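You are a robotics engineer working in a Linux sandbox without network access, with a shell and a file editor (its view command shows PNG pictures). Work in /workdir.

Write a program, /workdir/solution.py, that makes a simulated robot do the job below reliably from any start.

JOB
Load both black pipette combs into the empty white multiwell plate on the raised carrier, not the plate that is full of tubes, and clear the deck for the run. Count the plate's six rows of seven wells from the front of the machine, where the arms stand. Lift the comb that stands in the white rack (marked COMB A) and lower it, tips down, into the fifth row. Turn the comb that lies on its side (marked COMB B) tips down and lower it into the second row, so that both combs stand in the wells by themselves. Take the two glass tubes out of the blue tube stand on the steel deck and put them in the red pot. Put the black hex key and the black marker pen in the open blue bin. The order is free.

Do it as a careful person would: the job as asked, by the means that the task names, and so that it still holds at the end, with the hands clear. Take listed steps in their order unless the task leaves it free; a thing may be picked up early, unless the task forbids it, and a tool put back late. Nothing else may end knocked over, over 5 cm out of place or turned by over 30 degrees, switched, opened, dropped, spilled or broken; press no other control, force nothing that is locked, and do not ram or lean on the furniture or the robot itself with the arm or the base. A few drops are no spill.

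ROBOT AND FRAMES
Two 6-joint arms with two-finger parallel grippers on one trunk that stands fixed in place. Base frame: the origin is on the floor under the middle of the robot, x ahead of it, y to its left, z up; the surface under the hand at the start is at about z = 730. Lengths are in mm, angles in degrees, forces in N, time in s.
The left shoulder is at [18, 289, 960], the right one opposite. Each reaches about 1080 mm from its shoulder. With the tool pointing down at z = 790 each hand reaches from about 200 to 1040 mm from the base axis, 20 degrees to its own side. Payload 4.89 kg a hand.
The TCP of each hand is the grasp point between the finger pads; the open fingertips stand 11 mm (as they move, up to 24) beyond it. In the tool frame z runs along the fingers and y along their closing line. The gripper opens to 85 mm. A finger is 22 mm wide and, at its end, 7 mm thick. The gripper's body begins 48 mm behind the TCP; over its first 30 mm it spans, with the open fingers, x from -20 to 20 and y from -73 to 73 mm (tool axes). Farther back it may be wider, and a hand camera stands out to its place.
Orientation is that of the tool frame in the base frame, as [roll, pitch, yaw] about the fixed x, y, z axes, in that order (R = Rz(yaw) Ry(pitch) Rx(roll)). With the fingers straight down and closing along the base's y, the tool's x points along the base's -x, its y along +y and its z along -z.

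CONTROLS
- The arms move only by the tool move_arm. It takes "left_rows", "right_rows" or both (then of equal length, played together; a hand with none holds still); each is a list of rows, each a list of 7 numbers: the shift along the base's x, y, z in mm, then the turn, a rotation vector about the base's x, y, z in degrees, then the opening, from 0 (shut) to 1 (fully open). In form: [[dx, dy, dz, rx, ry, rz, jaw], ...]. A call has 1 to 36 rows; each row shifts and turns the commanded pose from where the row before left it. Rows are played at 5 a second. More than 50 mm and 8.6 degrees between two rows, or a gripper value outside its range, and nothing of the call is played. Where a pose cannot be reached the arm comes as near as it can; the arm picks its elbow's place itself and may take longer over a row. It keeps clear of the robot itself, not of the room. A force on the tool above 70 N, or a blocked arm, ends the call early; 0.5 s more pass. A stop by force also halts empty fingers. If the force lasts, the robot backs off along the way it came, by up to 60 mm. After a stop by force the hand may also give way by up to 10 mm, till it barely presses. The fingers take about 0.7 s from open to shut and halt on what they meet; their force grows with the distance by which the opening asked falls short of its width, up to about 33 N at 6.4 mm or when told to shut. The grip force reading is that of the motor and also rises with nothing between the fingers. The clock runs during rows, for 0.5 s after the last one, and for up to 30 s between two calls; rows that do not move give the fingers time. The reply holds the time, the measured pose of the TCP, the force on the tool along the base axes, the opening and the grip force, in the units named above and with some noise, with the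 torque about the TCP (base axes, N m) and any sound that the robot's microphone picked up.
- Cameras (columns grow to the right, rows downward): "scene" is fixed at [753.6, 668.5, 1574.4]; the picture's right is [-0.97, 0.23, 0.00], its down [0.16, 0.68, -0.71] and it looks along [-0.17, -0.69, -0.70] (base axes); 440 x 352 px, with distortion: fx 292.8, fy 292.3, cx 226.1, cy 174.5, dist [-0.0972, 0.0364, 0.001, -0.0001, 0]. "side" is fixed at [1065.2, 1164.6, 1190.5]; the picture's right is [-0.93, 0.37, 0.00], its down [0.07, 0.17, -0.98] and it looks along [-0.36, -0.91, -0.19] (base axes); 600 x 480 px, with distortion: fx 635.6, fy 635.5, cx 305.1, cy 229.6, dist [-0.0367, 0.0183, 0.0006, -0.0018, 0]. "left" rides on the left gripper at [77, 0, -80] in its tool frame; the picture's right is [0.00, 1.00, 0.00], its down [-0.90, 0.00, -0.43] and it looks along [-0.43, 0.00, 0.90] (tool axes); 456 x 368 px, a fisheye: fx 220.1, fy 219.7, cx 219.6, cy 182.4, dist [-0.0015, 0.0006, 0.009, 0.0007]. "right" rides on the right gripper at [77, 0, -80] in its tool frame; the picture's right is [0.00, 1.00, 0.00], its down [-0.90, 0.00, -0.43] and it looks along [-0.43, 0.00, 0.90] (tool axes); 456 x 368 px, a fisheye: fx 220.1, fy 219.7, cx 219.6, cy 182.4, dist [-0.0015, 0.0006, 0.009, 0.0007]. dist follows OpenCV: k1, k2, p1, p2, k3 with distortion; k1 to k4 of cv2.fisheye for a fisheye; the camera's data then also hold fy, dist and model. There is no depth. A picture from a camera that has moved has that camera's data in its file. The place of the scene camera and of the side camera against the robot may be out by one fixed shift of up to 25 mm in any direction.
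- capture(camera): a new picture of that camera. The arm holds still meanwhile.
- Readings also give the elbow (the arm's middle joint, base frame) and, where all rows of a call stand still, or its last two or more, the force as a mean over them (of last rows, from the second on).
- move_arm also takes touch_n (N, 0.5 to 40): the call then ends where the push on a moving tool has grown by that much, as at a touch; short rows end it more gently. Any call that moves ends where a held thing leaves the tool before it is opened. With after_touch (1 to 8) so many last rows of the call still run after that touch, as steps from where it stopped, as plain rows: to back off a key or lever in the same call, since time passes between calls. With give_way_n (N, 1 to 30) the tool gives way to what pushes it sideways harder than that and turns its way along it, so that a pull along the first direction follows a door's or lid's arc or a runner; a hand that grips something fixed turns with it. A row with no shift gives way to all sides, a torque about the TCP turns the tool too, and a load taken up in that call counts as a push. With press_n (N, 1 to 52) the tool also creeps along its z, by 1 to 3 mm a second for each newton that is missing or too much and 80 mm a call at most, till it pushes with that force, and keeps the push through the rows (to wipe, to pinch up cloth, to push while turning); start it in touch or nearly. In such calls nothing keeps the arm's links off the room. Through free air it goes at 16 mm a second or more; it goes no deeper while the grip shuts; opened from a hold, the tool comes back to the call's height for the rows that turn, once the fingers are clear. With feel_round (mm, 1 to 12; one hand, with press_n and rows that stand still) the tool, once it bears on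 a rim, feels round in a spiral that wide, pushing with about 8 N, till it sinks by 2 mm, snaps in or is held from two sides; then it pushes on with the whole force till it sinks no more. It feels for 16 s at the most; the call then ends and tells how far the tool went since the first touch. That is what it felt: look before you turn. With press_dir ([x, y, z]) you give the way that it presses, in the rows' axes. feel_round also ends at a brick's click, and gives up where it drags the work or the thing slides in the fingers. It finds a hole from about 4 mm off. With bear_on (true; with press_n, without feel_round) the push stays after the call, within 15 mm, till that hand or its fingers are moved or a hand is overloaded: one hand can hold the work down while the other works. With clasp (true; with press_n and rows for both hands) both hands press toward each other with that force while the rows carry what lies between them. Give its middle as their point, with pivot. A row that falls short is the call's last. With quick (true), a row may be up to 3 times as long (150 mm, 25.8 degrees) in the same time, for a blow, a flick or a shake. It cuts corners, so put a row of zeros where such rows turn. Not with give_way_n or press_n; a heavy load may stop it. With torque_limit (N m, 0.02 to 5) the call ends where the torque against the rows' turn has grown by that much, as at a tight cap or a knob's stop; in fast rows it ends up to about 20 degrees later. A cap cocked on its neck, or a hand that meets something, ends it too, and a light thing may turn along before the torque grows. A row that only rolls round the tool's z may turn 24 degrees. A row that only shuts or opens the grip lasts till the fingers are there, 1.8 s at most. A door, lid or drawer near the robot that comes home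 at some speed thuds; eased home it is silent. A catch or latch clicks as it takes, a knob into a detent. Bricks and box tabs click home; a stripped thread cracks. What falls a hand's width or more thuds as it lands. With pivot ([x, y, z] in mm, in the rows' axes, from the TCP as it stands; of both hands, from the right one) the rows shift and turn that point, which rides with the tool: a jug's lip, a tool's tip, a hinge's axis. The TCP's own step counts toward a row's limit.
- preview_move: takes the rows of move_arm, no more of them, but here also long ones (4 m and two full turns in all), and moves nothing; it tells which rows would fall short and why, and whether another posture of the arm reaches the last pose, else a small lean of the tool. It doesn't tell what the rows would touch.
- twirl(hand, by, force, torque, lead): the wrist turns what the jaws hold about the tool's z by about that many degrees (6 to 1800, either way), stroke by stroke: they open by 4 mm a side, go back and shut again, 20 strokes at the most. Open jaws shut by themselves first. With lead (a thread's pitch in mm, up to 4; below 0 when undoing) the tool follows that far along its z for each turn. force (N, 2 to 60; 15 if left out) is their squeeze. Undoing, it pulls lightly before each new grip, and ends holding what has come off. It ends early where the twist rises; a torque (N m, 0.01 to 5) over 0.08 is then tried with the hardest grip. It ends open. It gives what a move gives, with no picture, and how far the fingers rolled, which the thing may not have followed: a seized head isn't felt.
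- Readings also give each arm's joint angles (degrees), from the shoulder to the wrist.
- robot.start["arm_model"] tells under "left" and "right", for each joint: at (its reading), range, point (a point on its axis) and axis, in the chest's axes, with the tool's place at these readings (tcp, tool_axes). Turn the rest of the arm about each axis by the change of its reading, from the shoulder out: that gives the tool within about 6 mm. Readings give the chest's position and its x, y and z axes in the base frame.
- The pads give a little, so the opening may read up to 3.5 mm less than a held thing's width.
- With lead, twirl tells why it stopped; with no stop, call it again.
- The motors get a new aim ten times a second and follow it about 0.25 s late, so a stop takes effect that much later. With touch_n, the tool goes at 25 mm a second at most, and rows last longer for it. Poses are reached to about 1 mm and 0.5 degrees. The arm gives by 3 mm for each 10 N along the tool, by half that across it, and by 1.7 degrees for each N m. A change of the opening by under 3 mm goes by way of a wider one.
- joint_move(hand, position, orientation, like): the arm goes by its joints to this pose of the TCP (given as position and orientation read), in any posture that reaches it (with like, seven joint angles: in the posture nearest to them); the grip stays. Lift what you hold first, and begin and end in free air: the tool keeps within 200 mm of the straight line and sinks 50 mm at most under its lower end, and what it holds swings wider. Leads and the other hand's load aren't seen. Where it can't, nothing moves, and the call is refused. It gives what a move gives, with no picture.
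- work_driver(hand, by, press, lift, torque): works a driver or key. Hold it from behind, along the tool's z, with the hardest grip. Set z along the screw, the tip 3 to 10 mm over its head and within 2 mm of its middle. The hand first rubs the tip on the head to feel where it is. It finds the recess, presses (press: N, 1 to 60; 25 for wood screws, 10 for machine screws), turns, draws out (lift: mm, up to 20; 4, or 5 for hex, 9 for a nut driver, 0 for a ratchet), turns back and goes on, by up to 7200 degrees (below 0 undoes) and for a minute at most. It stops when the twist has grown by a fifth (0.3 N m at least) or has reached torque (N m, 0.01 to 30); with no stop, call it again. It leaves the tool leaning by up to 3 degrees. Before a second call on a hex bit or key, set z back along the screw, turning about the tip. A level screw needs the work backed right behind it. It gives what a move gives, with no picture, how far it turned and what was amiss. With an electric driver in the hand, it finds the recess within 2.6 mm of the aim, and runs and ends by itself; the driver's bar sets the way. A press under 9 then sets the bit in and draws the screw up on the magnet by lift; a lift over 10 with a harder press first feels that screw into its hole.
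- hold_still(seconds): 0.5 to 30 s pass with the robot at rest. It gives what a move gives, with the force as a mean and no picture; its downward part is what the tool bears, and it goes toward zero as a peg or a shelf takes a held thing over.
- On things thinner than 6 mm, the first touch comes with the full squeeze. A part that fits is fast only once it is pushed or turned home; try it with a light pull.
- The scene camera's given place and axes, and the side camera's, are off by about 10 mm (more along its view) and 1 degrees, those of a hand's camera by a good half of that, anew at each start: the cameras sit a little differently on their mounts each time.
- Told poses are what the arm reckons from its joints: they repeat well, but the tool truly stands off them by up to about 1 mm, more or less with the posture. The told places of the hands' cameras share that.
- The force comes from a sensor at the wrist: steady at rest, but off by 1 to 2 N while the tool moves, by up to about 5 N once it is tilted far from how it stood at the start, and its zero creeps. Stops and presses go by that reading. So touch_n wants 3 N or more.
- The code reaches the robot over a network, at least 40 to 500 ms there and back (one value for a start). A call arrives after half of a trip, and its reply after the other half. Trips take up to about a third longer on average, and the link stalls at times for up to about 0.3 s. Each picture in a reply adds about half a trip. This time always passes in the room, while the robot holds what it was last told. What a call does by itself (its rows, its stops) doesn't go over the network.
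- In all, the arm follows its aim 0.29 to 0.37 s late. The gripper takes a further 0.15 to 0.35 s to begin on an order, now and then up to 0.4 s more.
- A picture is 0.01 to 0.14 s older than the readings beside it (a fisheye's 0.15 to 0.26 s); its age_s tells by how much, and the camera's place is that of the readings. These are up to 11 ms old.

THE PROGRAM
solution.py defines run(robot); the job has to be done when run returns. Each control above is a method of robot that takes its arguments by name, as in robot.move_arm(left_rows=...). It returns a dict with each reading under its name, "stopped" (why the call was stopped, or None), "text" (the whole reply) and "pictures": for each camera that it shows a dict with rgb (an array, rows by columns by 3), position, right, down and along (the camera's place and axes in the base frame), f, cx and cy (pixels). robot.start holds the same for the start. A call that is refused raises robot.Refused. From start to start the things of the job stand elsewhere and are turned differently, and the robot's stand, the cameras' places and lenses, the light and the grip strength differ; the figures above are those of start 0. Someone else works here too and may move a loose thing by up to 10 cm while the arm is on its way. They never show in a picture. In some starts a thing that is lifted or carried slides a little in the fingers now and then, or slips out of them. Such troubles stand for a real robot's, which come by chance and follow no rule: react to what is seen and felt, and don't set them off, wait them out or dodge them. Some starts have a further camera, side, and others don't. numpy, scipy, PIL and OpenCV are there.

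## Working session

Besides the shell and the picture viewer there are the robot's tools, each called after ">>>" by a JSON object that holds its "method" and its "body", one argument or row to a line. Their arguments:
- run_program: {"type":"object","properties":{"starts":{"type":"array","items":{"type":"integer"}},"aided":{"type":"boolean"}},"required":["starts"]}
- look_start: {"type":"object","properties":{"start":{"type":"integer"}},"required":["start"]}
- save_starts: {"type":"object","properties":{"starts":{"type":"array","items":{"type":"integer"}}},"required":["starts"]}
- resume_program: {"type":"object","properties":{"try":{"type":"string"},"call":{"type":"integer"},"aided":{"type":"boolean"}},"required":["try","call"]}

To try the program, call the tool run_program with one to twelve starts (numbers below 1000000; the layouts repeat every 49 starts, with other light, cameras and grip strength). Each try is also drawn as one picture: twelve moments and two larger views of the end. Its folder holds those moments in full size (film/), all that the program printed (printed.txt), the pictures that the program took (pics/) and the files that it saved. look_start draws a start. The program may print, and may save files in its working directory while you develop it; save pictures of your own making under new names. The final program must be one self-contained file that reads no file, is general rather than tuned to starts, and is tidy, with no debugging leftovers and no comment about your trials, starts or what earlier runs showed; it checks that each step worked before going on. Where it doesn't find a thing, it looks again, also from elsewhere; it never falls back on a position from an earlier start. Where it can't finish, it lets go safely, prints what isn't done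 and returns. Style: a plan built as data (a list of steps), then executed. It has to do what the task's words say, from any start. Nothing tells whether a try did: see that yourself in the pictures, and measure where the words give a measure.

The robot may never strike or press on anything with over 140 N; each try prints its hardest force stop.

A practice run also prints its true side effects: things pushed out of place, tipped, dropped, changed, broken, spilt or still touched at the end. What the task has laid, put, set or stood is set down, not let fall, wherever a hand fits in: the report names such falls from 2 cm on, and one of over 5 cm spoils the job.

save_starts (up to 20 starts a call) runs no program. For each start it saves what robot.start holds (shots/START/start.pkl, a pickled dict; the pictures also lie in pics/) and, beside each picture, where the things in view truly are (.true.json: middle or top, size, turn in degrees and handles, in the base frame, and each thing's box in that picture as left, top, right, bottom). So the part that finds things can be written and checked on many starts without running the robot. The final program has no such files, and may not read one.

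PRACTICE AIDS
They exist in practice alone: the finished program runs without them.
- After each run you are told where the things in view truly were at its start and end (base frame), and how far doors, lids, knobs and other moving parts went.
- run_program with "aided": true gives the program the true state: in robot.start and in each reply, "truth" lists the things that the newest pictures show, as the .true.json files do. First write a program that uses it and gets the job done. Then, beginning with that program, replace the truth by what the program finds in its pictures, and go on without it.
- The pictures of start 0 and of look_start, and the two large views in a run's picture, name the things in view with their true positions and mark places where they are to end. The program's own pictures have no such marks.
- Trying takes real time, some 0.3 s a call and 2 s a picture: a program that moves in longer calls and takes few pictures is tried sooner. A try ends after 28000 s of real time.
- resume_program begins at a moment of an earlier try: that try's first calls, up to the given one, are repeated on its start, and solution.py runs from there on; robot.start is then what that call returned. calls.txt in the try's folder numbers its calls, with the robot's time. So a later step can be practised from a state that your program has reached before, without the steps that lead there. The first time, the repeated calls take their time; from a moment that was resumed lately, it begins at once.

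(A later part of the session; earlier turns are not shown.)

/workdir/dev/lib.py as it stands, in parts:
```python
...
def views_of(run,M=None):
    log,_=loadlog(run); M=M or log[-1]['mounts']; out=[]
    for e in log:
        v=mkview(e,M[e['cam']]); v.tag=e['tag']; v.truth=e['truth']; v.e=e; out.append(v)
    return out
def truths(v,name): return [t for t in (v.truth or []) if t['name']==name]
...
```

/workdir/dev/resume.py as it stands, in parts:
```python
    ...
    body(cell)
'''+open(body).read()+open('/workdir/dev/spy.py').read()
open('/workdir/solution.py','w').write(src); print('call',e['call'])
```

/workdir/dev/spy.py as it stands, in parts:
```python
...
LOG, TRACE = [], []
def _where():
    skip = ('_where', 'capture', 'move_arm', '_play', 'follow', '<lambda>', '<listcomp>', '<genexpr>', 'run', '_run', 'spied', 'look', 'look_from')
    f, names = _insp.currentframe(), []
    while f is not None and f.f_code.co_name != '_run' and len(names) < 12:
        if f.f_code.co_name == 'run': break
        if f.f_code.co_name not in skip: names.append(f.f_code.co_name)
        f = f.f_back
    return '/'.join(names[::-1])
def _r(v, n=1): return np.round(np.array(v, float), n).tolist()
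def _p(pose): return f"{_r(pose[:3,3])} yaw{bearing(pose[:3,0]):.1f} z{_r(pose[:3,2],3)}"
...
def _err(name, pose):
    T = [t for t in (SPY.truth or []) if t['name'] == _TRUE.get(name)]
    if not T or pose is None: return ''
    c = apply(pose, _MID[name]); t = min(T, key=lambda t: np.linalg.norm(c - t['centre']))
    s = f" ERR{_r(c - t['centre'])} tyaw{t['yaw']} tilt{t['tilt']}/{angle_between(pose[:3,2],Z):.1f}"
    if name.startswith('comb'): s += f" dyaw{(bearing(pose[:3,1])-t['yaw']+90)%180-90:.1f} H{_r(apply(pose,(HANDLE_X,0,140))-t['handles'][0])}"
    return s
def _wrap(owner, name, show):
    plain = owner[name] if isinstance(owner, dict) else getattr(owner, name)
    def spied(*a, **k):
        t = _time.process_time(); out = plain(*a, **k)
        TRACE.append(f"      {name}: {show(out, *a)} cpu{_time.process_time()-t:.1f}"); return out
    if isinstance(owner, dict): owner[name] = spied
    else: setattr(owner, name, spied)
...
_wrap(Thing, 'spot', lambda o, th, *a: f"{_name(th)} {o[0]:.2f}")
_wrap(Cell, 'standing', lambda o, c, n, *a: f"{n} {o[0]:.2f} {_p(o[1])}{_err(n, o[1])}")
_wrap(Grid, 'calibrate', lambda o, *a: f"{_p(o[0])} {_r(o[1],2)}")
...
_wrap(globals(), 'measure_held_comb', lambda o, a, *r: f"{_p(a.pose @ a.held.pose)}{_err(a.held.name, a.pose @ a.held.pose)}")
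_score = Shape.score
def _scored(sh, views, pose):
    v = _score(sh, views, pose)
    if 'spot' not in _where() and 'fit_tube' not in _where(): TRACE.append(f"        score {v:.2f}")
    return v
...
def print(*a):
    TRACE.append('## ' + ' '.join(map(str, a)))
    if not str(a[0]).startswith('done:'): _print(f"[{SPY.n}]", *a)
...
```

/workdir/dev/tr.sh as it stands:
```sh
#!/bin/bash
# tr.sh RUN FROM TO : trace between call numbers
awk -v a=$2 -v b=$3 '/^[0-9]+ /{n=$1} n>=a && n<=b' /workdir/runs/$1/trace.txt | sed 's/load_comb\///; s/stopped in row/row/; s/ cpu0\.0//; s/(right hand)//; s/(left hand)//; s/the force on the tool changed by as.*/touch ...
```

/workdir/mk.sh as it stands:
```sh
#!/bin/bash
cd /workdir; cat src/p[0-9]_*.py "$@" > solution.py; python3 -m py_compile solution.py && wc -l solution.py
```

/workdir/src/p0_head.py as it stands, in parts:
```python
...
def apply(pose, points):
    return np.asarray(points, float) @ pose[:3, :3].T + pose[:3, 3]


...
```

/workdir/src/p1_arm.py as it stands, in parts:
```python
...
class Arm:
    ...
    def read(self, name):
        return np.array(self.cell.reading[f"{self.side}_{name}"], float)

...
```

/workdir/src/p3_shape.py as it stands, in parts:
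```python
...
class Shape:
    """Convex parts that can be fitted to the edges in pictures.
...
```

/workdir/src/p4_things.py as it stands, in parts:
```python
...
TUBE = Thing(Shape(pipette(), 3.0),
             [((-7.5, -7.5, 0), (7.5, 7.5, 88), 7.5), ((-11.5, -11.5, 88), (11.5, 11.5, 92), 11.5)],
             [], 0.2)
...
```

```bash
cd /workdir && python3 - <<'E'
s=open('dev/spy.py').read()
s=s.replace("_score = Shape.score","""_wrap(globals(), 'one_more_in_pot', lambda o, c, a: f"{o} {c.glass_in_pot:.3f}")
_wrap(globals(), 'lying_tubes', lambda o, *a: ' '.join(f"{s:.2f}{_r(apply(p, TUBE.middle),0)}" for s, p in o[:3]))
_wrap(Cell, 'in_rack', lambda o, c, n, *a: f"{n} {o[0]:.2f} {_p(o[1])}{_err(n, o[1])}")
_wrap(Cell, 'across_rack', lambda o, c, n, *a: f"{n} {o[0]:.2f} {_p(o[1])}{_err(n, o[1])}")
_score = Shape.score""")
s=s.replace("""_wrap(Cell, 'standing', lambda o, c, n, *a: f"{n} {o[0]:.2f} {_p(o[1])}{_err(n, o[1])}")""","""_wrap(Cell, 'standing', lambda o, c, n, *a: f"{n} {o[0]:.2f} {_p(o[1])}{_err(n, o[1])}")""")
s=s.replace("        TRACE.append(f\"      {name}: {show","        if name == 'standing' and 'in_rack' in _where(): return out\n        TRACE.append(f\"      {name}: {show")
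s=s.replace("if 'spot' not in _where() and 'fit_tube' not in _where():","if not any(w in _where() for w in ('spot', 'fit_tube', '_rack', 'standing')):")
open('dev/spy.py','w').write(s)
E
./mk.sh dev/spy.py
```

```text
1942 solution.py
```

>>> {"method": "run_program", "body": {
  "starts": [1,5,7,2],
  "aided": true
}}

```text
start 1: the program ran to its end; ended at 671 s after 212 calls; force stops 0; side effects: none; picture: runs/018_start1/film.png
truly, at the start (base frame, mm): pipette comb middle [600.0, 340.0, 815.0], turned -90.0 degrees; left plate fifth row top [876.0, -183.0, 964.0], turned -90.0 degrees; pipette comb middle [865.0, 91.0, 751.0], turned -82.0 degrees; left plate second row top [785.0, -183.0, 964.0], turned -90.0 degrees; glass tube middle [600.0, -236.0, 788.0], turned -90.0 degrees; reject pot middle [386.0, -168.0, 773.0], turned 158.0 degrees; glass tube middle [600.0, -308.0, 788.0], turned -90.0 degrees; hex key middle [558.0, -157.0, 732.0], turned -151.0 degrees; parts bin middle [408.0, 184.0, 792.0], turned 42.0 degrees; marker pen middle [461.0, -39.0, 739.0], turned -13.0 degrees; glass tube middle [755.0, -350.0, 955.0], turned -90.0 degrees; glass tube middle [755.0, -378.0, 955.0], turned -90.0 degrees; glass tube middle [755.0, -407.0, 955.0], turned -90.0 degrees; glass tube middle [786.0, -350.0, 955.0], turned -90.0 degrees; glass tube middle [755.0, -435.0, 955.0], turned -90.0 degrees; glass tube middle [786.0, -379.0, 955.0], turned -90.0 degrees
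truly, at the end (base frame, mm): pipette comb middle [894.0, -183.0, 1043.0], turned -90.0 degrees; pipette comb middle [803.0, -183.0, 1043.0], turned -90.0 degrees; left plate second row top [786.0, -183.0, 964.0], turned -90.0 degrees; glass tube middle [362.0, -170.0, 778.0], turned -119.0 degrees; reject pot middle [386.0, -168.0, 773.0], turned 158.0 degrees; glass tube middle [410.0, -166.0, 778.0], turned -115.0 degrees; hex key middle [405.0, 164.0, 736.0], turned 131.0 degrees; parts bin middle [408.0, 184.0, 792.0], turned 42.0 degrees; marker pen middle [411.0, 183.0, 748.0], turned 132.0 degrees
truly, parts that move: spray bottle trigger turns from 0 (shut) to 20 (open) degrees: -0 at the start, -0 to -0 on the way, -0 at the end; plate carrier turns from 0 (shut) to 180 (open) degrees: 0 at the start, 0 to 0 on the way, -0 at the end; black feed screw turns from 0 (shut) to 360 (open) degrees: -0 at the start, -0 to -0 on the way, -0 at the end; digital scale tare button slides from 0 (shut) to 2 (open) mm: -0 at the start, -0 to -0 on the way, -0 at the end; middle left machine door turns from 0 (shut) to 100 (open) degrees: 0 at the start, 0 to 0 on the way, 0 at the end; lift column slides from 0 (shut) to 120 (open) mm: -0 at the start, -0 to -0 on the way, -0 at the end
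[136] comb A into the fifth row: the comb A slipped out of the fingers
[182] comb B into the second row: the comb B slipped out of the fingers
[212] the job is done

start 5: the program ran to its end; ended at 640 s after 246 calls; force stops 0; side effects: none; picture: runs/018_start5/film.png
truly, at the start (base frame, mm): pipette comb middle [650.0, 340.0, 815.0], turned -90.0 degrees; left plate fifth row top [926.0, -183.0, 964.0], turned -90.0 degrees; pipette comb middle [915.0, 91.0, 751.0], turned -82.0 degrees; left plate second row top [835.0, -183.0, 964.0], turned -90.0 degrees; glass tube middle [650.0, -236.0, 788.0], turned -90.0 degrees; reject pot middle [408.0, -401.0, 773.0], turned 69.0 degrees; glass tube middle [650.0, -308.0, 788.0], turned -90.0 degrees; hex key middle [541.0, -37.0, 732.0], turned -32.0 degrees; parts bin middle [457.0, 181.0, 792.0], turned -60.0 degrees; marker pen middle [403.0, -123.0, 739.0], turned 49.0 degrees
truly, at the end (base frame, mm): pipette comb middle [944.0, -183.0, 1043.0], turned -90.0 degrees; left plate fifth row top [927.0, -183.0, 964.0], turned -90.0 degrees; pipette comb middle [853.0, -183.0, 1043.0], turned -90.0 degrees; left plate second row top [836.0, -183.0, 964.0], turned -90.0 degrees; glass tube middle [432.0, -403.0, 778.0], turned -122.0 degrees; reject pot middle [408.0, -401.0, 773.0], turned 69.0 degrees; glass tube middle [384.0, -402.0, 777.0], turned -140.0 degrees; hex key middle [437.0, 187.0, 736.0], turned 30.0 degrees; parts bin middle [457.0, 181.0, 792.0], turned -60.0 degrees; marker pen middle [455.0, 178.0, 748.0], turned 31.0 degrees
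truly, parts that move: spray bottle trigger turns from 0 (shut) to 20 (open) degrees: -0 at the start, -0 to -0 on the way, -0 at the end; plate carrier turns from 0 (shut) to 180 (open) degrees: 0 at the start, 0 to 0 on the way, -0 at the end; black feed screw turns from 0 (shut) to 360 (open) degrees: -0 at the start, -0 to -0 on the way, -0 at the end; digital scale tare button slides from 0 (shut) to 2 (open) mm: -0 at the start, -0 to -0 on the way, -0 at the end; reset button slides from 0 (shut) to 4 (open) mm: -0 at the start, -0 to -0 on the way, -0 at the end; lift column slides from 0 (shut) to 120 (open) mm: -0 at the start, -0 to -0 on the way, -0 at the end; middle left machine door turns from 0 (shut) to 100 (open) degrees: 0 at the start, 0 to 0 on the way, 0 at the end
[101] hex key into the bin: the key slipped out of the fingers
[235] comb B into the second row: the left arm fell short
[246] the job is done

start 7: the program ran to its end; ended at 735 s after 254 calls; force stops 0; side effects: none; picture: runs/018_start7/film.png
truly, at the start (base frame, mm): pipette comb middle [550.0, 340.0, 815.0], turned -90.0 degrees; left plate fifth row top [826.0, -183.0, 964.0], turned -90.0 degrees; pipette comb middle [815.0, 91.0, 751.0], turned -82.0 degrees; left plate second row top [735.0, -183.0, 964.0], turned -90.0 degrees; glass tube middle [550.0, -236.0, 788.0], turned -90.0 degrees; reject pot middle [438.0, -305.0, 773.0], turned -30.0 degrees; glass tube middle [550.0, -308.0, 788.0], turned -90.0 degrees; hex key middle [553.0, -75.0, 732.0], turned 42.0 degrees; parts bin middle [346.0, 113.0, 792.0], turned -83.0 degrees; marker pen middle [320.0, -164.0, 739.0], turned -21.0 degrees; glass tube middle [705.0, -350.0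, 955.0], turned -90.0 degrees; glass tube middle [705.0, -378.0, 955.0], turned -90.0 degrees; glass tube middle [705.0, -407.0, 955.0], turned -90.0 degrees; glass tube middle [736.0, -350.0, 955.0], turned -90.0 degrees; glass tube middle [736.0, -379.0, 955.0], turned -90.0 degrees; glass tube middle [705.0, -435.0, 955.0], turned -90.0 degrees
truly, at the end (base frame, mm): pipette comb middle [844.0, -184.0, 1043.0], turned -90.0 degrees; pipette comb middle [753.0, -184.0, 1043.0], turned -90.0 degrees; left plate second row top [736.0, -184.0, 964.0], turned -90.0 degrees; glass tube middle [414.0, -305.0, 778.0], turned -122.0 degrees; reject pot middle [438.0, -305.0, 773.0], turned -30.0 degrees; glass tube middle [461.0, -308.0, 778.0], turned -118.0 degrees; hex key middle [332.0, 126.0, 736.0], turned 7.0 degrees; parts bin middle [346.0, 113.0, 792.0], turned -83.0 degrees; marker pen middle [366.0, 13.0, 739.0], turned -1.0 degrees; spray bottle trigger middle [536.0, 802.0, 955.0], turned to -0.0 degrees (shut 0.0, open 20.0)
truly, parts that move: plate carrier turns from 0 (shut) to 180 (open) degrees: 0 at the start, 0 to 0 on the way, -0 at the end; spray bottle trigger turns from 0 (shut) to 20 (open) degrees: -0 at the start, -0 to -0 on the way, -0 at the end; black feed screw turns from 0 (shut) to 360 (open) degrees: -0 at the start, -0 to -0 on the way, -0 at the end; digital scale tare button slides from 0 (shut) to 2 (open) mm: -0 at the start, -0 to -0 on the way, -0 at the end; lift column slides from 0 (shut) to 120 (open) mm: -0 at the start, -0 to -0 on the way, -0 at the end; far left machine door turns from 0 (shut) to 100 (open) degrees: 0 at the start, 0 to 0 on the way, 0 at the end; middle left machine door turns from 0 (shut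) to 100 (open) degrees: 0 at the start, 0 to 0 on the way, 0 at the end
[104] hex key into the bin: the key slipped out of the fingers
[117] hex key into the bin: the fingers missed the key
[148] marker pen into the bin: the pen slipped out of the fingers
[192] marker pen into the bin: no room for the hand at the pen
[194] marker pen into the bin: no room for the hand at the pen
[196] marker pen into the bin: no room for the hand at the pen
[198] marker pen into the bin: no room for the hand at the pen
[254] not done: marker pen into the bin

start 2: the program ran to its end; ended at 835 s after 281 calls; force stops 0; side effects: none; picture: runs/018_start2/film.png
truly, at the start (base frame, mm): pipette comb middle [550.0, 340.0, 815.0], turned -90.0 degrees; left plate fifth row top [826.0, -183.0, 964.0], turned -90.0 degrees; pipette comb middle [815.0, 91.0, 751.0], turned -82.0 degrees; left plate second row top [735.0, -183.0, 964.0], turned -90.0 degrees; glass tube middle [550.0, -236.0, 788.0], turned -90.0 degrees; reject pot middle [426.0, -245.0, 773.0], turned -9.0 degrees; glass tube middle [550.0, -308.0, 788.0], turned -90.0 degrees; hex key middle [447.0, -59.0, 732.0], turned 1.0 degrees; parts bin middle [343.0, 179.0, 792.0], turned 130.0 degrees; marker pen middle [581.0, -41.0, 739.0], turned -35.0 degrees; glass tube middle [705.0, -350.0, 955.0], turned -90.0 degrees; glass tube middle [705.0, -378.0, 955.0], turned -90.0 degrees; glass tube middle [705.0, -407.0, 955.0], turned -90.0 degrees; glass tube middle [736.0, -350.0, 955.0], turned -90.0 degrees; glass tube middle [736.0, -379.0, 955.0], turned -90.0 degrees; glass tube middle [705.0, -435.0, 955.0], turned -90.0 degrees
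truly, at the end (base frame, mm): pipette comb middle [844.0, -183.0, 1043.0], turned -90.0 degrees; left plate fifth row top [827.0, -183.0, 964.0], turned -90.0 degrees; pipette comb middle [753.0, -183.0, 1043.0], turned -90.0 degrees; left plate second row top [736.0, -183.0, 964.0], turned -90.0 degrees; glass tube middle [402.0, -242.0, 778.0], turned -119.0 degrees; reject pot middle [426.0, -245.0, 773.0], turned -9.0 degrees; glass tube middle [450.0, -248.0, 778.0], turned -120.0 degrees; hex key middle [363.0, 219.0, 736.0], turned 39.0 degrees; parts bin middle [343.0, 179.0, 792.0], turned 130.0 degrees; marker pen middle [347.0, 173.0, 744.0], turned -141.0 degrees; glass tube middle [705.0, -520.0, 955.0], turned -90.0 degrees
truly, parts that move: spray bottle trigger turns from 0 (shut) to 20 (open) degrees: -0 at the start, -0 to -0 on the way, -0 at the end; plate carrier turns from 0 (shut) to 180 (open) degrees: 0 at the start, 0 to 0 on the way, -0 at the end; black feed screw turns from 0 (shut) to 360 (open) degrees: -0 at the start, -0 to -0 on the way, -0 at the end; digital scale tare button slides from 0 (shut) to 2 (open) mm: -0 at the start, -0 to -0 on the way, -0 at the end; lift column slides from 0 (shut) to 120 (open) mm: -0 at the start, -0 to -0 on the way, -0 at the end; far left machine door turns from 0 (shut) to 100 (open) degrees: 0 at the start, 0 to 0 on the way, 0 at the end; middle left machine door turns from 0 (shut) to 100 (open) degrees: 0 at the start, 0 to 0 on the way, 0 at the end
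[102] hex key into the bin: the key slipped out of the fingers
[113] hex key into the bin: the fingers missed the key
[127] hex key into the bin: the key slipped out of the fingers
[146] hex key into the bin: the key slipped out of the fingers
[179] marker pen into the bin: the pen is no longer there
[189] marker pen into the bin: the pen is no longer there
[202] marker pen into the bin: the pen slipped out of the fingers
[281] the job is done
```

```bash
cd /workdir && dev/tr.sh 018_start2 92 205 200 | grep -v "spot: \|PIC.*look_at"
```

```text
        score 0.74
      note: pot [426.3 -244.9 730.0] yaw-0.0  ERR[0.3 0.1 -0.0] tyaw-9.0 tilt0/0.0
      one_more_in_pot: True 0.209 cpu0.7
## done: second tube into the pot
93 t284 r attempt/stow/locate/look_closely/look_at/travel n10 -> [462.8 -44.4 876.6] F[-0.5 -0.2 -0.3] T[0.04 -0.11 -0.01] gap31.3 g0.1
        score 0.54
      note: key [447.3 -74.6 730.0] yaw1.0  ERR[-0.0 -0.1 0.5] tyaw1.0 tilt0/0.0
95 t288 r attempt/stow/approach/travel n10 -> [460.8 -74.6 855.5] F[-0.1 0.2 -0.5] T[-0.04 -0.02 0.0] gap19.2 g0.0
96 PIC35 right attempt/stow/approach
        score 0.42
      note: key [447.6 -74.6 730.0] yaw0.7  ERR[0.4 -0.1 0.5] tyaw1.0 tilt0/0.0
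97 t291 r attempt/stow/close_in/line n5 -> [461.1 -74.5 807.8] F[-0.4 -0.4 0.1] T[0.06 -0.09 0.0] gap19.2 g0.1
98 t294 r attempt/stow/close_in/feel n10 -> [461.2 -74.6 760.5] F[-0.1 0.2 0.2] T[-0.04 -0.02 0.01] gap19.2 g0.0
99 t296 r attempt/stow/feel n11 -> [461.5 -74.8 754.5] F[0.2 0.2 0.6] T[-0.04 -0.01 0.01] gap19.2 g0.0 STOP row 9 : touch
100 t298 r attempt/stow/press n4 -> [461.4 -74.6 754.3] F[-1.8 -0.9 7.9] T[0.04 0.03 0.03] gap19.2 g0.1
101 t300 r attempt/stow/take/grip/stay n3 -> [461.5 -74.7 754.4] F[-1.3 -0.4 10.2] T[-0.02 -0.01 0.03] gap6.5 g11.6
      note: key None
102 t303 r attempt/stow/carry n8 -> [461.2 -74.2 850.7] F[-0.6 0.1 -0.5] T[-0.03 -0.11 0.0] gap3.5 g0.1 STOP row 8 : the held thing left the tool; the comma
      note: key None
## hex key into the bin: the key slipped out of the fingers
103 t306 r attempt/stow/locate/look_at/travel n10 -> [436.3 -69.4 1019.2] F[-0.3 0.2 -0.5] T[-0.03 -0.06 -0.02] gap3.5 g0.1
      note: key [431.4 -24.3 730.0] yaw32.4  ERR[0.1 -0.2 0.5] tyaw33.0 tilt0/0.0
105 t312 r attempt/stow/locate/look_closely/look_at/travel n8 -> [437.6 4.6 876.2] F[-0.3 0.0 -0.2] T[0.02 -0.05 0.0] gap3.5 g0.1
        score 0.72
      note: key [431.1 -23.5 730.0] yaw32.5  ERR[-0.2 0.6 0.5] tyaw33.0 tilt0/0.0
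107 t315 r attempt/stow/approach/travel n7 -> [442.8 -15.9 855.1] F[-0.3 -0.4 -0.1] T[0.06 -0.05 -0.01] gap19.7 g0.0
108 PIC38 right attempt/stow/approach
        score 0.65
      note: key [431.5 -23.5 730.0] yaw32.6  ERR[0.1 0.5 0.5] tyaw33.0 tilt0/0.0
109 t318 r attempt/stow/close_in/line n5 -> [443.1 -15.7 807.9] F[-0.1 -0.1 0.1] T[0.01 -0.02 -0.01] gap19.7 g0.0
110 t321 r attempt/stow/close_in/feel n10 -> [442.9 -15.9 760.8] F[-0.2 0.2 0.0] T[-0.03 -0.04 -0.01] gap19.7 g0.1
111 t323 r attempt/stow/feel n12 -> [443.1 -15.6 754.4] F[-0.3 -0.1 0.1] T[0.01 -0.06 0.0] gap19.7 g0.1 STOP row 9 : touch
112 t325 r attempt/stow/press n4 -> [443.1 -15.5 754.3] F[-2.0 -1.0 7.5] T[-0.08 -0.08 -0.02] gap19.7 g0.1
113 t327 r attempt/stow/take/grip/stay n3 -> [443.0 -15.8 754.2] F[-2.2 -2.8 10.3] T[-0.07 -0.01 0.0] gap3.2 g0.0
## hex key into the bin: the fingers missed the key
114 t329 r attempt/recover/grip/stay n3 -> [442.9 -15.8 754.4] F[-0.9 -0.5 0.9] T[0.05 -0.09 -0.01] gap11.1 g0.0
115 t332 r attempt/recover/line n9 -> [443.2 -16.6 840.6] F[-0.6 0.0 -0.3] T[0.01 -0.11 -0.02] gap11.6 g0.1
116 t335 r attempt/stow/locate/look_closely/look_at/travel n7 -> [436.8 4.7 876.8] F[-0.7 0.0 -0.2] T[-0.01 -0.12 -0.01] gap11.1 g0.2
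        score 0.00
      note: key [340.8 16.7 730.0] yaw15.1  ERR[-0.2 0.7 0.5] tyaw15.0 tilt0/0.0
118 t349 r attempt/stow/approach/travel n23 -> [239.4 -9.9 909.0] F[-1.7 -1.3 0.8] T[0.18 -0.15 0.11] gap19.7 g0.1
119 t351 r attempt/stow/approach/travel n6 -> [238.5 -10.7 840.4] F[-2.4 -0.9 0.5] T[0.12 -0.26 0.06] gap19.2 g0.0
120 PIC40 right attempt/stow/approach
        score 0.61
      note: key [339.7 16.7 730.0] yaw14.9  ERR[-1.3 0.7 0.5] tyaw15.0 tilt0/0.0
121 t353 r attempt/stow/close_in/line n5 -> [265.4 -3.5 801.3] F[-2.1 -1.6 0.1] T[0.21 -0.26 0.13] gap19.2 g0.2
122 t356 r attempt/stow/close_in/feel n10 -> [292.8 3.0 763.4] F[-2.6 -1.8 0.0] T[0.25 -0.31 0.12] gap19.2 g0.0
123 t358 r attempt/stow/close_in/trim n4 -> [292.5 4.2 763.3] F[-1.8 -1.7 0.6] T[0.22 -0.18 0.15] gap19.2 g0.1
124 t360 r attempt/stow/feel n12 -> [292.4 4.0 756.2] F[-1.9 -1.2 0.7] T[0.2 -0.24 0.11] gap19.7 g0.1 STOP row 10 : touch
125 t362 r attempt/stow/press n4 -> [292.6 4.1 756.1] F[-1.5 -2.5 11.3] T[0.1 -0.23 0.1] gap19.7 g0.1
126 t364 r attempt/stow/take/grip/stay n3 -> [291.8 5.4 756.3] F[-2.7 0.4 10.1] T[0.33 -0.25 0.17] gap5.7 g11.3
      note: key None
127 t367 r attempt/stow/carry n8 -> [241.7 -8.4 828.1] F[-2.5 -1.9 0.2] T[0.24 -0.29 0.16] gap3.5 g0.1 STOP row 8 : the held thing left the tool; the comma
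      note: key None
## hex key into the bin: the key slipped out of the fingers
128 t369 r attempt/recover/grip/stay n3 -> [241.9 -8.4 828.3] F[-2.4 -1.9 0.3] T[0.25 -0.28 0.16] gap11.6 g0.0
129 t371 r attempt/recover/line n9 -> [192.9 -21.7 903.3] F[-1.9 -2.2 0.0] T[0.29 -0.23 0.17] gap11.6 g0.1
130 t379 r attempt/stow/locate/use/park/travel n32 -> [319.6 -600.1 1179.5] F[-0.4 0.0 -0.2] T[0.01 -0.06 0.0] gap11.6 g0.1
131 t385 l attempt/stow/locate/look_at/travel n23 -> [278.3 30.7 1018.6] F[0.5 0.1 0.8] T[-0.01 0.04 -0.01] gap85.3 g0.1
      note: key [327.7 12.9 730.0] yaw14.0  ERR[-1.1 -0.0 0.5] tyaw14.0 tilt0/0.0
133 t394 l attempt/stow/locate/look_closely/use/park/travel n21 -> [319.5 599.5 1180.1] F[0.7 0.0 0.4] T[0.0 0.06 0.01] gap85.3 g0.0
134 t401 r attempt/stow/locate/look_closely/look_at/travel n27 -> [327.4 33.7 935.1] F[-0.5 -0.5 0.2] T[0.09 -0.07 0.0] gap11.6 g0.0
        score 0.78
      note: key [328.9 13.2 730.0] yaw14.3  ERR[0.1 0.2 0.5] tyaw14.0 tilt0/0.0
136 t412 r attempt/stow/approach/travel n21 -> [241.6 -9.0 917.0] F[-0.8 -1.8 0.4] T[0.25 -0.1 0.11] gap19.7 g0.0
137 t414 r attempt/stow/approach/travel n6 -> [241.4 -8.9 846.6] F[-1.4 -0.9 0.2] T[0.12 -0.19 0.08] gap19.7 g0.1
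138 PIC43 right attempt/stow/approach
        score 0.78
      note: key [329.0 13.6 730.0] yaw14.1  ERR[0.3 0.7 0.5] tyaw14.0 tilt0/0.0
139 t416 r attempt/stow/close_in/line n5 -> [262.9 -3.3 804.9] F[-1.5 -1.1 -0.2] T[0.16 -0.22 0.1] gap19.7 g0.1
140 t419 r attempt/stow/close_in/feel n10 -> [284.3 2.5 763.6] F[-2.0 -1.4 0.5] T[0.19 -0.25 0.09] gap19.7 g0.0
141 t421 r attempt/stow/close_in/trim n4 -> [282.9 3.0 762.7] F[-2.5 -0.2 0.3] T[0.03 -0.32 0.02] gap19.7 g0.0
142 t423 r attempt/stow/close_in/trim n4 -> [283.9 2.0 762.7] F[-2.0 -0.8 -0.6] T[0.16 -0.3 0.06] gap19.7 g0.0
143 t426 r attempt/stow/feel n11 -> [284.3 2.6 756.8] F[-1.1 -0.8 0.3] T[0.13 -0.15 0.09] gap19.7 g0.0 STOP row 10 : touch
144 t427 r attempt/stow/press n4 -> [284.2 2.5 756.8] F[-0.4 0.3 7.8] T[0.11 -0.21 0.1] gap19.7 g0.1
145 t430 r attempt/stow/take/grip/stay n3 -> [284.1 2.8 756.8] F[-3.3 1.0 10.9] T[0.27 -0.14 0.1] gap5.7 g13.4
      note: key None
146 t432 r attempt/stow/carry n8 -> [242.0 -9.5 841.6] F[-1.7 -1.3 -0.2] T[0.2 -0.24 0.08] gap2.7 g0.1 STOP row 8 : the held thing left the tool; the comma
      note: key None
## hex key into the bin: the key slipped out of the fingers
147 t440 r attempt/stow/locate/use/park/travel n32 -> [320.3 -599.4 1179.6] F[-0.1 -0.3 -0.2] T[0.05 -0.03 -0.01] gap2.7 g0.0
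148 t446 l attempt/stow/locate/look_at/travel n23 -> [275.8 29.5 1018.6] F[0.9 0.7 0.6] T[-0.1 0.11 -0.02] gap85.3 g0.1
150 t454 l attempt/stow/locate/use/park/travel n21 -> [319.8 599.7 1179.7] F[0.8 -0.1 0.7] T[0.01 0.1 0.02] gap85.3 g0.1
151 t460 r attempt/stow/locate/look_at/travel n20 -> [437.7 -138.6 1019.0] F[-0.1 0.5 0.0] T[-0.06 -0.03 0.0] gap2.7 g0.0
      note: key [303.7 9.9 730.0] yaw11.7  ERR[-1.4 -0.9 0.5] tyaw11.0 tilt0/0.0
153 t466 r attempt/stow/locate/look_closely/look_at/travel n10 -> [303.8 30.0 934.2] F[0.2 -0.2 -0.2] T[0.04 0.02 0.0] gap2.7 g0.1
        score 0.78
      note: key [304.6 10.4 730.0] yaw11.3  ERR[-0.4 -0.4 0.5] tyaw11.0 tilt0/0.0
155 t476 r attempt/stow/approach/travel n22 -> [248.3 -0.9 855.5] F[-1.3 -0.6 0.1] T[0.1 -0.2 0.04] gap20.0 g0.0
156 PIC47 right attempt/stow/approach
        score 0.85
      note: key [304.4 11.0 730.0] yaw11.2  ERR[-0.6 0.2 0.5] tyaw11.0 tilt0/0.0
157 t478 r attempt/stow/close_in/line n5 -> [256.9 1.0 808.6] F[-1.3 -0.9 0.2] T[0.14 -0.19 0.03] gap20.0 g0.1
158 t481 r attempt/stow/close_in/feel n10 -> [265.6 3.3 763.0] F[-1.0 -0.5 -0.5] T[0.07 -0.16 0.05] gap20.0 g0.0
159 t484 r attempt/stow/feel n12 -> [264.2 3.0 755.9] F[-0.5 -0.9 0.4] T[0.15 -0.12 0.03] gap20.0 g0.1 STOP row 10 : touch
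160 t485 r attempt/stow/press n4 -> [264.2 3.2 755.8] F[-1.6 -1.9 8.0] T[0.11 -0.07 0.06] gap20.0 g0.4
161 t488 r attempt/stow/take/grip/stay n3 -> [264.1 3.5 755.9] F[-2.6 -0.6 10.5] T[-0.02 0.12 0.01] gap5.7 g11.5
      note: key None
162 t490 r attempt/stow/carry n8 -> [247.5 -0.4 850.5] F[-1.1 -1.0 0.2] T[0.13 -0.15 0.03] gap5.1 g10.7
163 t493 r attempt/stow/over/travel n5 -> [219.3 -65.1 880.2] F[-0.2 -0.4 -0.8] T[0.08 -0.04 0.02] gap5.1 g9.8
164 t496 r attempt/stow/over/travel n14 -> [342.8 179.1 981.2] F[-1.2 -0.5 -0.4] T[0.07 -0.17 0.0] gap5.1 g10.1
165 t499 r attempt/stow/over/travel n7 -> [343.7 179.3 910.6] F[-0.5 -0.4 -0.1] T[0.08 -0.08 0.02] gap5.1 g10.7
166 PIC48 right attempt/stow/over
        score 0.53
      note: bin [342.7 178.9 730.0] yaw40.0  ERR[-0.3 -0.1 0.5] tyaw130.0 tilt0/0.0
167 t501 r attempt/stow/over/trim n4 -> [342.3 178.6 910.4] F[-0.5 -0.9 -0.1] T[0.13 -0.06 0.03] gap5.1 g9.5
168 t507 r attempt/stow/lower/feel n28 -> [342.0 179.0 770.8] F[-1.2 0.0 0.1] T[0.0 -0.17 0.0] gap5.1 g9.9
169 t510 r attempt/stow/lower/feel n10 -> [343.3 178.6 761.2] F[-0.2 -1.0 1.3] T[0.12 -0.08 0.02] gap5.1 g10.6 STOP row 8 : touch
      note: key [375.3 204.3 735.4] yaw39.7 z[-0.005 0.003 1.0] ERR[-0.7 -0.7 -150.2] tyaw41.0 tilt20/0.3
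170 t511 r attempt/stow/let_go/grip/stay n3 -> [343.3 178.6 761.2] F[-0.3 -1.1 0.2] T[0.15 -0.07 0.03] gap16.7 g0.0
171 t514 r attempt/stow/let_go/line n10 -> [343.0 178.6 911.7] F[-0.8 -0.8 0.6] T[0.11 -0.11 0.0] gap16.7 g0.2
172 t521 r attempt/stow/lies_in_bin/look_at/travel n25 -> [347.1 187.1 926.4] F[-0.7 -0.2 -0.5] T[0.02 -0.1 -0.01] gap16.7 g0.1
        score 0.57
      note: bin [342.7 178.8 730.0] yaw40.1  ERR[-0.3 -0.2 0.5] tyaw130.0 tilt0/0.0
      note: key [373.4 204.9 735.0] yaw40.5  ERR[-0.7 -1.3 1.5] tyaw41.0 tilt0/0.0
## done: hex key into the bin
174 t526 r attempt/stow/locate/look_closely/look_at/travel n13 -> [584.7 -40.1 958.0] F[-0.3 -0.1 -0.6] T[0.02 -0.05 -0.01] gap16.7 g0.1
        score 0.68
      note: pen [582.4 -40.6 730.0] yaw-34.9  ERR[1.4 0.4 -0.0] tyaw-35.0 tilt0/0.0
176 t529 r attempt/stow/approach/travel n4 -> [585.1 -39.7 1027.9] F[-0.2 0.0 -0.8] T[-0.02 -0.05 -0.02] gap30.8 g0.0
177 t532 r attempt/stow/approach/travel n9 -> [510.9 -72.9 886.0] F[0.1 -0.1 -0.5] T[0.0 0.0 0.01] gap30.8 g0.0
178 t534 r attempt/stow/approach/travel n6 -> [567.9 -29.8 856.3] F[-0.7 0.1 -0.4] T[-0.02 -0.15 0.02] gap30.8 g0.1
179 PIC51 right attempt/stow/approach
        score 0.27
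      note: pen None
## marker pen into the bin: the pen is no longer there
180 t537 r attempt/recover/grip/stay n3 -> [567.9 -29.9 856.3] F[-0.5 -0.2 -0.6] T[0.02 -0.12 0.02] gap38.9 g0.1
181 t540 r attempt/recover/line n9 -> [554.7 -20.3 944.9] F[-0.3 -0.4 -0.1] T[0.06 -0.05 0.02] gap38.9 g0.0
182 t544 r attempt/stow/locate/look_at/travel n14 -> [570.0 -49.5 1018.6] F[-0.5 0.0 -0.7] T[0.0 -0.06 0.0] gap38.9 g0.0
      note: pen [582.5 -40.9 730.0] yaw-34.5  ERR[1.5 0.1 -0.0] tyaw-35.0 tilt0/0.0
184 t549 r attempt/stow/locate/look_closely/look_at/travel n8 -> [584.8 -40.0 957.5] F[-0.4 -0.3 0.1] T[0.03 -0.07 0.01] gap38.9 g0.0
        score 0.67
      note: pen [582.2 -40.5 730.0] yaw-34.9  ERR[1.2 0.5 -0.0] tyaw-35.0 tilt0/0.0
186 t552 r attempt/stow/approach/travel n4 -> [586.3 -40.2 1028.4] F[-0.3 0.1 -0.7] T[-0.01 -0.05 -0.01] gap30.8 g0.0
187 t555 r attempt/stow/approach/travel n9 -> [510.9 -72.7 886.1] F[0.5 0.2 -0.1] T[-0.03 0.07 0.0] gap30.8 g0.0
188 t557 r attempt/stow/approach/travel n6 -> [566.9 -29.9 856.5] F[-1.3 -0.1 0.2] T[0.01 -0.18 0.03] gap30.8 g0.0
189 PIC54 right attempt/stow/approach
        score 0.27
      note: pen None
## marker pen into the bin: the pen is no longer there
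190 t561 r attempt/stow/locate/look_at/travel n4 -> [511.5 -73.2 886.0] F[0.1 -0.1 -0.5] T[0.03 0.01 0.01] gap30.8 g0.1
191 t564 r attempt/stow/locate/look_at/travel n14 -> [569.7 -48.9 1018.8] F[-0.5 0.1 -0.8] T[-0.01 -0.09 0.0] gap30.8 g0.1
      note: pen [582.7 -40.6 730.0] yaw-34.7  ERR[1.7 0.4 -0.0] tyaw-35.0 tilt0/0.0
193 t569 r attempt/stow/locate/look_closely/look_at/travel n8 -> [585.1 -39.5 957.9] F[-0.1 -0.6 0.1] T[0.09 -0.03 -0.01] gap30.8 g0.2
        score 0.68
      note: pen [582.3 -40.3 730.0] yaw-35.1  ERR[1.3 0.7 -0.0] tyaw-35.0 tilt0/0.0
195 t572 r attempt/stow/approach/travel n4 -> [585.8 -40.3 1028.3] F[-0.4 -0.2 -0.5] T[0.03 -0.07 -0.03] gap30.8 g0.0
196 t575 r attempt/stow/approach/travel n9 -> [511.5 -72.6 886.0] F[-0.2 -0.2 -0.5] T[0.05 -0.05 0.01] gap30.8 g0.1
197 t577 r attempt/stow/approach/travel n6 -> [567.4 -29.7 856.7] F[0.5 -0.7 0.4] T[0.1 0.06 0.01] gap30.8 g0.1
198 PIC57 right attempt/stow/approach
        score 0.52
      note: pen [582.1 -39.8 730.0] yaw-34.7  ERR[1.1 1.2 -0.0] tyaw-35.0 tilt0/0.0
199 t579 r attempt/stow/close_in/line n5 -> [574.7 -34.6 806.7] F[-1.2 -0.8 0.1] T[0.1 -0.19 0.05] gap30.8 g0.0
200 t582 r attempt/stow/close_in/feel n10 -> [580.1 -39.3 757.9] F[-0.3 0.0 0.0] T[-0.01 -0.04 0.03] gap30.8 g0.0
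201 t584 r attempt/stow/take/grip/stay n3 -> [580.1 -39.4 758.0] F[-0.8 0.3 0.3] T[-0.03 -0.13 0.03] gap16.7 g11.8
      note: pen None
202 t587 r attempt/stow/carry n8 -> [566.3 -29.6 856.1] F[-0.3 -0.1 -0.1] T[0.01 -0.07 0.01] gap12.7 g0.0 STOP row 8 : the held thing left the tool; the comma
      note: pen None
## marker pen into the bin: the pen slipped out of the fingers
203 t589 r attempt/stow/locate/look_at/travel n4 -> [510.6 -72.2 885.9] F[-0.5 -0.5 -0.3] T[0.08 -0.08 0.04] gap12.7 g0.1
204 t593 r attempt/stow/locate/look_at/travel n14 -> [556.2 -38.8 1018.7] F[-0.6 -0.6 -0.5] T[0.07 -0.09 -0.02] gap12.7 g0.0
      note: pen [570.8 -28.5 730.0] yaw-35.0  ERR[0.8 -0.5 -1.0] tyaw-35.0 tilt54/0.0
```

```bash
cd /workdir && for r in 018_start1 018_start5 018_start7 018_start2; do echo $r; grep -h "left the tool\|take/grip" runs/$r/trace.txt | sed 's/attempt\///; s/ T\[[^]]*\]//; s/STOP stopped in //; s/: the held thing left the tool; the comm[a-z ]*/ LEFT/' | cut -c1-170; done; grep -n "HOLDS\|def take\|squeeze" tmp/src_c3/p6_job.py; python3 - <<'E'
exec(open('dev/lib.py').read())
V=views_of('018_start2'); print(truths(V[35],'hex key'),truths(V[51],'marker pen'))
E
```

```text
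018_start1
61 t207 r discard_tube/draw_tube/take/grip/stay n3 -> [599.8, -306.2, 842.5] F[0.3, 0.2, 0.1] gap22.8 g16.0
81 t253 r discard_tube/draw_tube/take/grip/stay n3 -> [600.4, -234.6, 842.1] F[0.2, 0.3, 0.3] gap22.8 g15.5
100 t301 r stow/take/grip/stay n3 -> [538.9, -151.3, 754.2] F[-2.0, -0.8, 10.4] gap6.4 g24.0
119 t354 r stow/take/grip/stay n3 -> [465.1, -38.6, 755.4] F[0.0, 0.0, 0.8] gap16.8 g15.4
135 t396 r load_comb/take_standing/take/grip/stay n3 -> [612.5, 340.1, 880.3] F[0.7, -1.8, 1.1] gap24.8 g40.8
136 t398 r load_comb/take_standing/carry n14 -> [601.6, 340.4, 954.2] F[0.3, 0.0, 0.7] gap0.0 g33.2 row 10 (right hand) LEFT
149 t465 r load_comb/take_standing/take/grip/stay n3 -> [611.9, 339.3, 881.7] F[0.5, -1.6, 0.3] gap24.8 g40.9
171 t532 l load_comb/take_lying/slide/take/grip/stay n3 -> [919.9, 98.8, 756.1] F[0.6, 1.0, 0.1] gap24.8 g40.8
181 t557 l load_comb/take_lying/take/grip/stay n3 -> [866.1, 179.3, 756.3] F[-2.8, 0.7, 5.3] gap24.8 g40.9
182 t561 l load_comb/take_lying/carry n36 -> [848.6, 165.9, 817.3] F[0.2, 0.1, 0.3] gap0.0 g32.3 row 18 (left hand) LEFT
194 t609 l load_comb/take_lying/take/grip/stay n3 -> [872.6, 186.0, 757.2] F[-1.1, -0.1, -0.3] gap24.8 g41.0
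018_start5
61 t200 r discard_tube/draw_tube/take/grip/stay n3 -> [650.6, -234.9, 842.5] F[1.4, 0.1, 0.6] gap22.7 g11.4
82 t243 r discard_tube/draw_tube/take/grip/stay n3 -> [649.9, -307.1, 842.1] F[0.9, 0.4, 0.6] gap22.7 g12.5
100 t286 r stow/take/grip/stay n3 -> [545.2, -57.2, 753.8] F[-2.9, 0.2, 10.2] gap6.4 g13.1
101 t287 r stow/carry n8 -> [546.1, -57.3, 802.9] F[1.4, 0.0, 0.3] gap2.9 g0.0 row 6 (right hand) LEFT
114 t316 r stow/take/grip/stay n3 -> [552.2, -41.8, 753.8] F[-0.6, -1.0, 10.1] gap6.4 g16.3
132 t357 r stow/take/grip/stay n3 -> [404.6, -119.7, 755.9] F[1.1, -0.1, 0.2] gap16.6 g12.1
150 t397 r load_comb/take_standing/take/grip/stay n3 -> [662.3, 339.8, 880.8] F[1.6, 0.6, -0.6] gap25.0 g42.5
173 t466 l load_comb/take_lying/slide/take/grip/stay n3 -> [970.0, 98.3, 757.2] F[-1.1, -1.0, 1.3] gap25.0 g41.5
183 t490 l load_comb/take_lying/take/grip/stay n3 -> [864.9, 152.6, 755.8] F[0.3, 0.3, -0.1] gap25.0 g41.6
018_start7
62 t200 r discard_tube/draw_tube/take/grip/stay n3 -> [549.1, -307.0, 842.1] F[-0.2, 0.5, 0.1] gap22.8 g13.3
84 t247 r discard_tube/draw_tube/take/grip/stay n3 -> [550.3, -235.3, 842.0] F[-0.6, 0.2, 0.5] gap22.8 g14.8
103 t288 r stow/take/grip/stay n3 -> [569.1, -80.7, 756.1] F[-1.6, -0.4, 10.5] gap6.0 g15.2
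104 t290 r stow/carry n8 -> [567.0, -83.5, 768.4] F[0.4, 0.2, -0.4] gap2.4 g0.1 row 4 (right hand) LEFT
117 t318 r stow/take/grip/stay n3 -> [569.7, -80.4, 755.6] F[-1.5, -0.8, 7.6] gap3.6 g0.1
129 t343 r stow/take/grip/stay n3 -> [512.8, -102.2, 754.2] F[-3.0, -0.1, 10.7] gap6.4 g36.6
146 t386 r stow/take/grip/stay n3 -> [323.2, -164.4, 755.6] F[-0.8, 0.3, 0.3] gap16.4 g14.3
148 t393 r stow/over/travel n14 -> [354.7, 89.4, 971.5] F[-1.1, 0.2, -0.2] gap12.8 g0.0 row 14 (right hand) LEFT=thud
203 t588 r load_comb/take_standing/take/grip/stay n3 -> [562.5, 339.2, 880.6] F[-1.1, -0.6, -0.3] gap24.8 g37.7
225 t651 l load_comb/take_lying/slide/take/grip/stay n3 -> [868.8, 99.6, 755.1] F[-2.8, 0.8, 2.7] gap24.8 g38.0
235 t673 l load_comb/take_lying/take/grip/stay n3 -> [823.6, 116.2, 757.3] F[0.7, 0.3, 2.2] gap24.8 g37.1
018_start2
62 t211 r discard_tube/draw_tube/take/grip/stay n3 -> [550.2, -307.2, 841.9] F[-0.4, -0.6, -0.1] gap22.7 g11.1
83 t258 r discard_tube/draw_tube/take/grip/stay n3 -> [550.9, -234.9, 842.5] F[-0.1, 0.2, 0.6] gap22.7 g11.1
101 t300 r stow/take/grip/stay n3 -> [461.5, -74.7, 754.4] F[-1.3, -0.4, 10.2] gap6.5 g11.6
102 t303 r stow/carry n8 -> [461.2, -74.2, 850.7] F[-0.6, 0.1, -0.5] gap3.5 g0.1 row 8 (right hand) LEFT
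113 t327 r stow/take/grip/stay n3 -> [443.0, -15.8, 754.2] F[-2.2, -2.8, 10.3] gap3.2 g0.0
126 t364 r stow/take/grip/stay n3 -> [291.8, 5.4, 756.3] F[-2.7, 0.4, 10.1] gap5.7 g11.3
127 t367 r stow/carry n8 -> [241.7, -8.4, 828.1] F[-2.5, -1.9, 0.2] gap3.5 g0.1 row 8 (right hand) LEFT
145 t430 r stow/take/grip/stay n3 -> [284.1, 2.8, 756.8] F[-3.3, 1.0, 10.9] gap5.7 g13.4
146 t432 r stow/carry n8 -> [242.0, -9.5, 841.6] F[-1.7, -1.3, -0.2] gap2.7 g0.1 row 8 (right hand) LEFT
161 t488 r stow/take/grip/stay n3 -> [264.1, 3.5, 755.9] F[-2.6, -0.6, 10.5] gap5.7 g11.5
201 t584 r stow/take/grip/stay n3 -> [580.1, -39.4, 758.0] F[-0.8, 0.3, 0.3] gap16.7 g11.8
202 t587 r stow/carry n8 -> [566.3, -29.6, 856.1] F[-0.3, -0.1, -0.1] gap12.7 g0.0 row 8 (right hand) LEFT
213 t611 r stow/take/grip/stay n3 -> [569.2, -27.0, 757.2] F[-0.7, -0.1, 0.0] gap16.7 g12.4
230 t661 r load_comb/take_standing/take/grip/stay n3 -> [562.3, 339.9, 882.0] F[-3.5, -3.7, 0.4] gap24.8 g37.9
252 t727 l load_comb/take_lying/slide/take/grip/stay n3 -> [869.1, 98.5, 755.9] F[0.3, 0.7, 0.8] gap24.8 g37.2
262 t771 l load_comb/take_lying/take/grip/stay n3 -> [822.5, 114.8, 757.1] F[-0.3, 0.7, 3.2] gap24.8 g37.7
54:def take(cell, arm, name, width, squeeze):
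56:    arm.grip(width - squeeze)
107:HOLDS = {"pen": ([((x, 0, 0), X) for x in (3, 25, -20, 45, -45)], 17.0, (0, 14, -14)),
132:    holds, width, rolls = HOLDS[name]
165:    arm, width = cell.right, HOLDS[name][1]
281:def take_standing(cell, name, row):
361:def take_lying(cell, name, row):
[{'name': 'hex key', 'centre': [447.0, -59.0, 732.0], 'size': [95.0, 36.0, 5.0], 'yaw': 1.0, 'tilt': 0, 'foot_top_z': [730.0, 735.0], 'handles': [[438.0, -74.0, 732.0]]}] [{'name': 'marker pen', 'centre': [581.0, -41.0, 739.0], 'size': [135.0, 20.0, 18.0], 'yaw': -35.0, 'tilt': 0, 'foot_top_z': [730.0, 748.0]}]
```

```bash
cd /workdir && for r in 012_start0 012_start5 013_start{1,2,4,6,7,8}; do echo $r; grep -h "left the tool\|stow/take/grip" runs/$r/trace.txt | sed 's/_plain_run\///; s/ T\[[^]]*\]//; s/STOP stopped in //; s/: the held thing left the tool; the comm[a-z ]*/ LEFT/' | cut -c1-150; done; cat tmp/body_key.py; tail -5 runs/018_start2/calls.txt
```

```text
012_start0
93 t253 r stow/take/grip n3 -> [584.0, -246.5, 756.9] F[-0.2, 0.9, 0.6] gap5.4 g31.3
111 t295 r stow/take/grip n3 -> [470.4, -109.0, 756.0] F[0.6, 0.0, 0.2] gap16.7 g32.9
012_start5
93 t251 r stow/take/grip n3 -> [545.7, -56.6, 754.2] F[1.0, 0.2, 0.6] gap6.4 g40.1
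95 t257 r stow/over/travel n13 -> [500.2, 115.2, 939.8] F[1.0, -0.5, 0.4] gap0.0 g30.9 row 11 (right hand) LEFT=thud
154 t472 r stow/take/grip n3 -> [403.4, -120.8, 755.7] F[1.0, -0.9, -0.6] gap16.3 g42.1
171 t510 r load_comb/take_standing/carry n13 -> [670.8, 338.6, 984.6] F[1.9, 1.6, -2.0] gap0.0 g24.9 row 12 (right hand) LEFT
013_start1
95 t273 r stow/take/grip n3 -> [538.3, -151.4, 754.4] F[0.2, 0.1, 0.4] gap6.4 g39.5
97 t279 r stow/over/travel n36 -> [538.3, -100.2, 871.0] F[0.2, 0.3, 0.4] gap0.0 g30.9 row 9 (right hand) LEFT=thud
## hex key into the bin SLIP [538.0, -100.0, 871.0] stopped in row 9 (right hand) LEFT
107 t302 r stow/take/grip n3 -> [448.3, -7.2, 758.0] F[-0.5, 0.7, 0.4] gap16.8 g19.7
013_start2
96 t270 r stow/take/grip n3 -> [461.9, -74.2, 754.4] F[-0.3, -0.1, 0.4] gap6.5 g36.1
103 t289 r stow/lower/line n12 -> [348.2, 183.4, 883.7] F[-0.5, -0.1, -0.6] gap0.0 g27.3 row 5 (right hand) LEFT=thud
## hex key into the bin SLIP [348.0, 183.0, 884.0] stopped in row 5 (right hand) LEFT
113 t313 r stow/take/grip n3 -> [580.9, -39.0, 757.6] F[-0.8, 0.2, 0.1] gap16.7 g11.3
013_start4
95 t261 r stow/take/grip n3 -> [567.8, -127.1, 758.5] F[-2.8, -1.4, 9.9] gap0.0 g28.1
105 t286 r stow/take/grip n3 -> [572.8, -127.3, 754.1] F[-0.6, 0.6, 0.3] gap6.4 g36.6
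106 t289 r stow/carry n8 -> [572.6, -127.3, 854.4] F[-0.8, -0.5, -0.7] gap0.0 g30.6 row 8 (right hand) LEFT=thud
## hex key into the bin SLIP [573.0, -127.0, 854.0] stopped in row 8 (right hand) LEFT
116 t311 r stow/take/grip n3 -> [407.6, -116.0, 755.9] F[-0.1, 0.1, -0.2] gap16.3 g11.2
013_start6
96 t252 r stow/take/grip n3 -> [594.4, 1.1, 756.4] F[-0.3, -0.9, 0.7] gap5.9 g33.0
116 t299 r stow/take/grip n3 -> [293.1, -112.3, 755.2] F[0.4, -0.3, 0.8] gap16.8 g10.6
013_start7
97 t260 r stow/take/grip n3 -> [570.0, -80.6, 759.9] F[-1.4, -0.3, 9.2] gap0.0 g27.5
109 t283 r stow/take/grip n3 -> [571.6, -80.7, 759.7] F[-2.3, -0.5, 8.8] gap0.0 g27.7
118 t303 r stow/take/grip n3 -> [323.4, -163.8, 755.9] F[-0.7, 0.1, -0.1] gap16.4 g14.3
136 t344 r load_comb/take_standing/carry n13 -> [569.6, 339.6, 955.3] F[0.7, 0.2, -1.1] gap0.0 g30.0 row 10 (right hand) LEFT
## comb A into the fifth row SLIP [570.0, 340.0, 955.0] stopped in row 10 (right hand) LEFTNone
013_start8
98 t289 r stow/take/grip n3 -> [659.8, -125.9, 756.3] F[1.2, 0.5, 0.6] gap6.5 g21.8
116 t337 r stow/take/grip n3 -> [423.5, -164.6, 757.2] F[0.3, 1.2, 0.0] gap16.7 g7.4
def body(cell):
    arm=cell.right; R=cell.robot
    def rep(): return 'z%.1f gap%.1f g%.0f Fz%.0f|'%(arm.pose[2,3],arm.gap,cell.reading['right_grasp_force'],cell.reading['right_contact_force'][2])
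    def rows(rs,**k):
        cell.reading=R.move_arm(right_rows=rs,**k)
    for n,ask in ((4,0),(4,4.0),(4,0),(4,3.0),(0,4.0),(0,0)):
        out=f'd{n} ask{ask}: '
        try:
            grasp=approach(cell,arm,'key',lambda pose: flat_grasp(cell,arm,'key',pose),19,lambda v: cell.confirm('key',v))
            close_in(arm,lifted(grasp,6)); arm.feel(lifted(grasp,-5),4.0,1.0)
            z0=arm.pose.copy()
            if n: rows([[0,0,-n/2,0,0,0,19/85]]*2+[[0]*6+[19/85]]*2)
            arm.grip(ask); out+=rep()
            if arm.gap>4.5:
                arm.line(lifted(z0,100),20); out+=rep()
                for k in range(2):
                    arm.line(shift(-80,-60,140)@z0@turn(Z,70),28); arm.line(lifted(z0,100),28); out+=rep()
                    cell.reading=R.hold_still(seconds=5)
                arm.line(lifted(z0,8),20); arm.feel(lifted(z0,-3),3.5,1.5); out+=rep()
            arm.grip(19); arm.line(lifted(z0,100))
            cell.confirm('key',arm.look()); print(out)
        except Failed as t:
            print(out,t,rep()); arm.grip(19); arm.line(lifted(arm.pose,60)); cell.locate('key',arm)
277 823.5 s move_arm
278 823.8 s capture
279 827.2 s move_arm
280 827.5 s capture
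281 834.8 s move_arm
```

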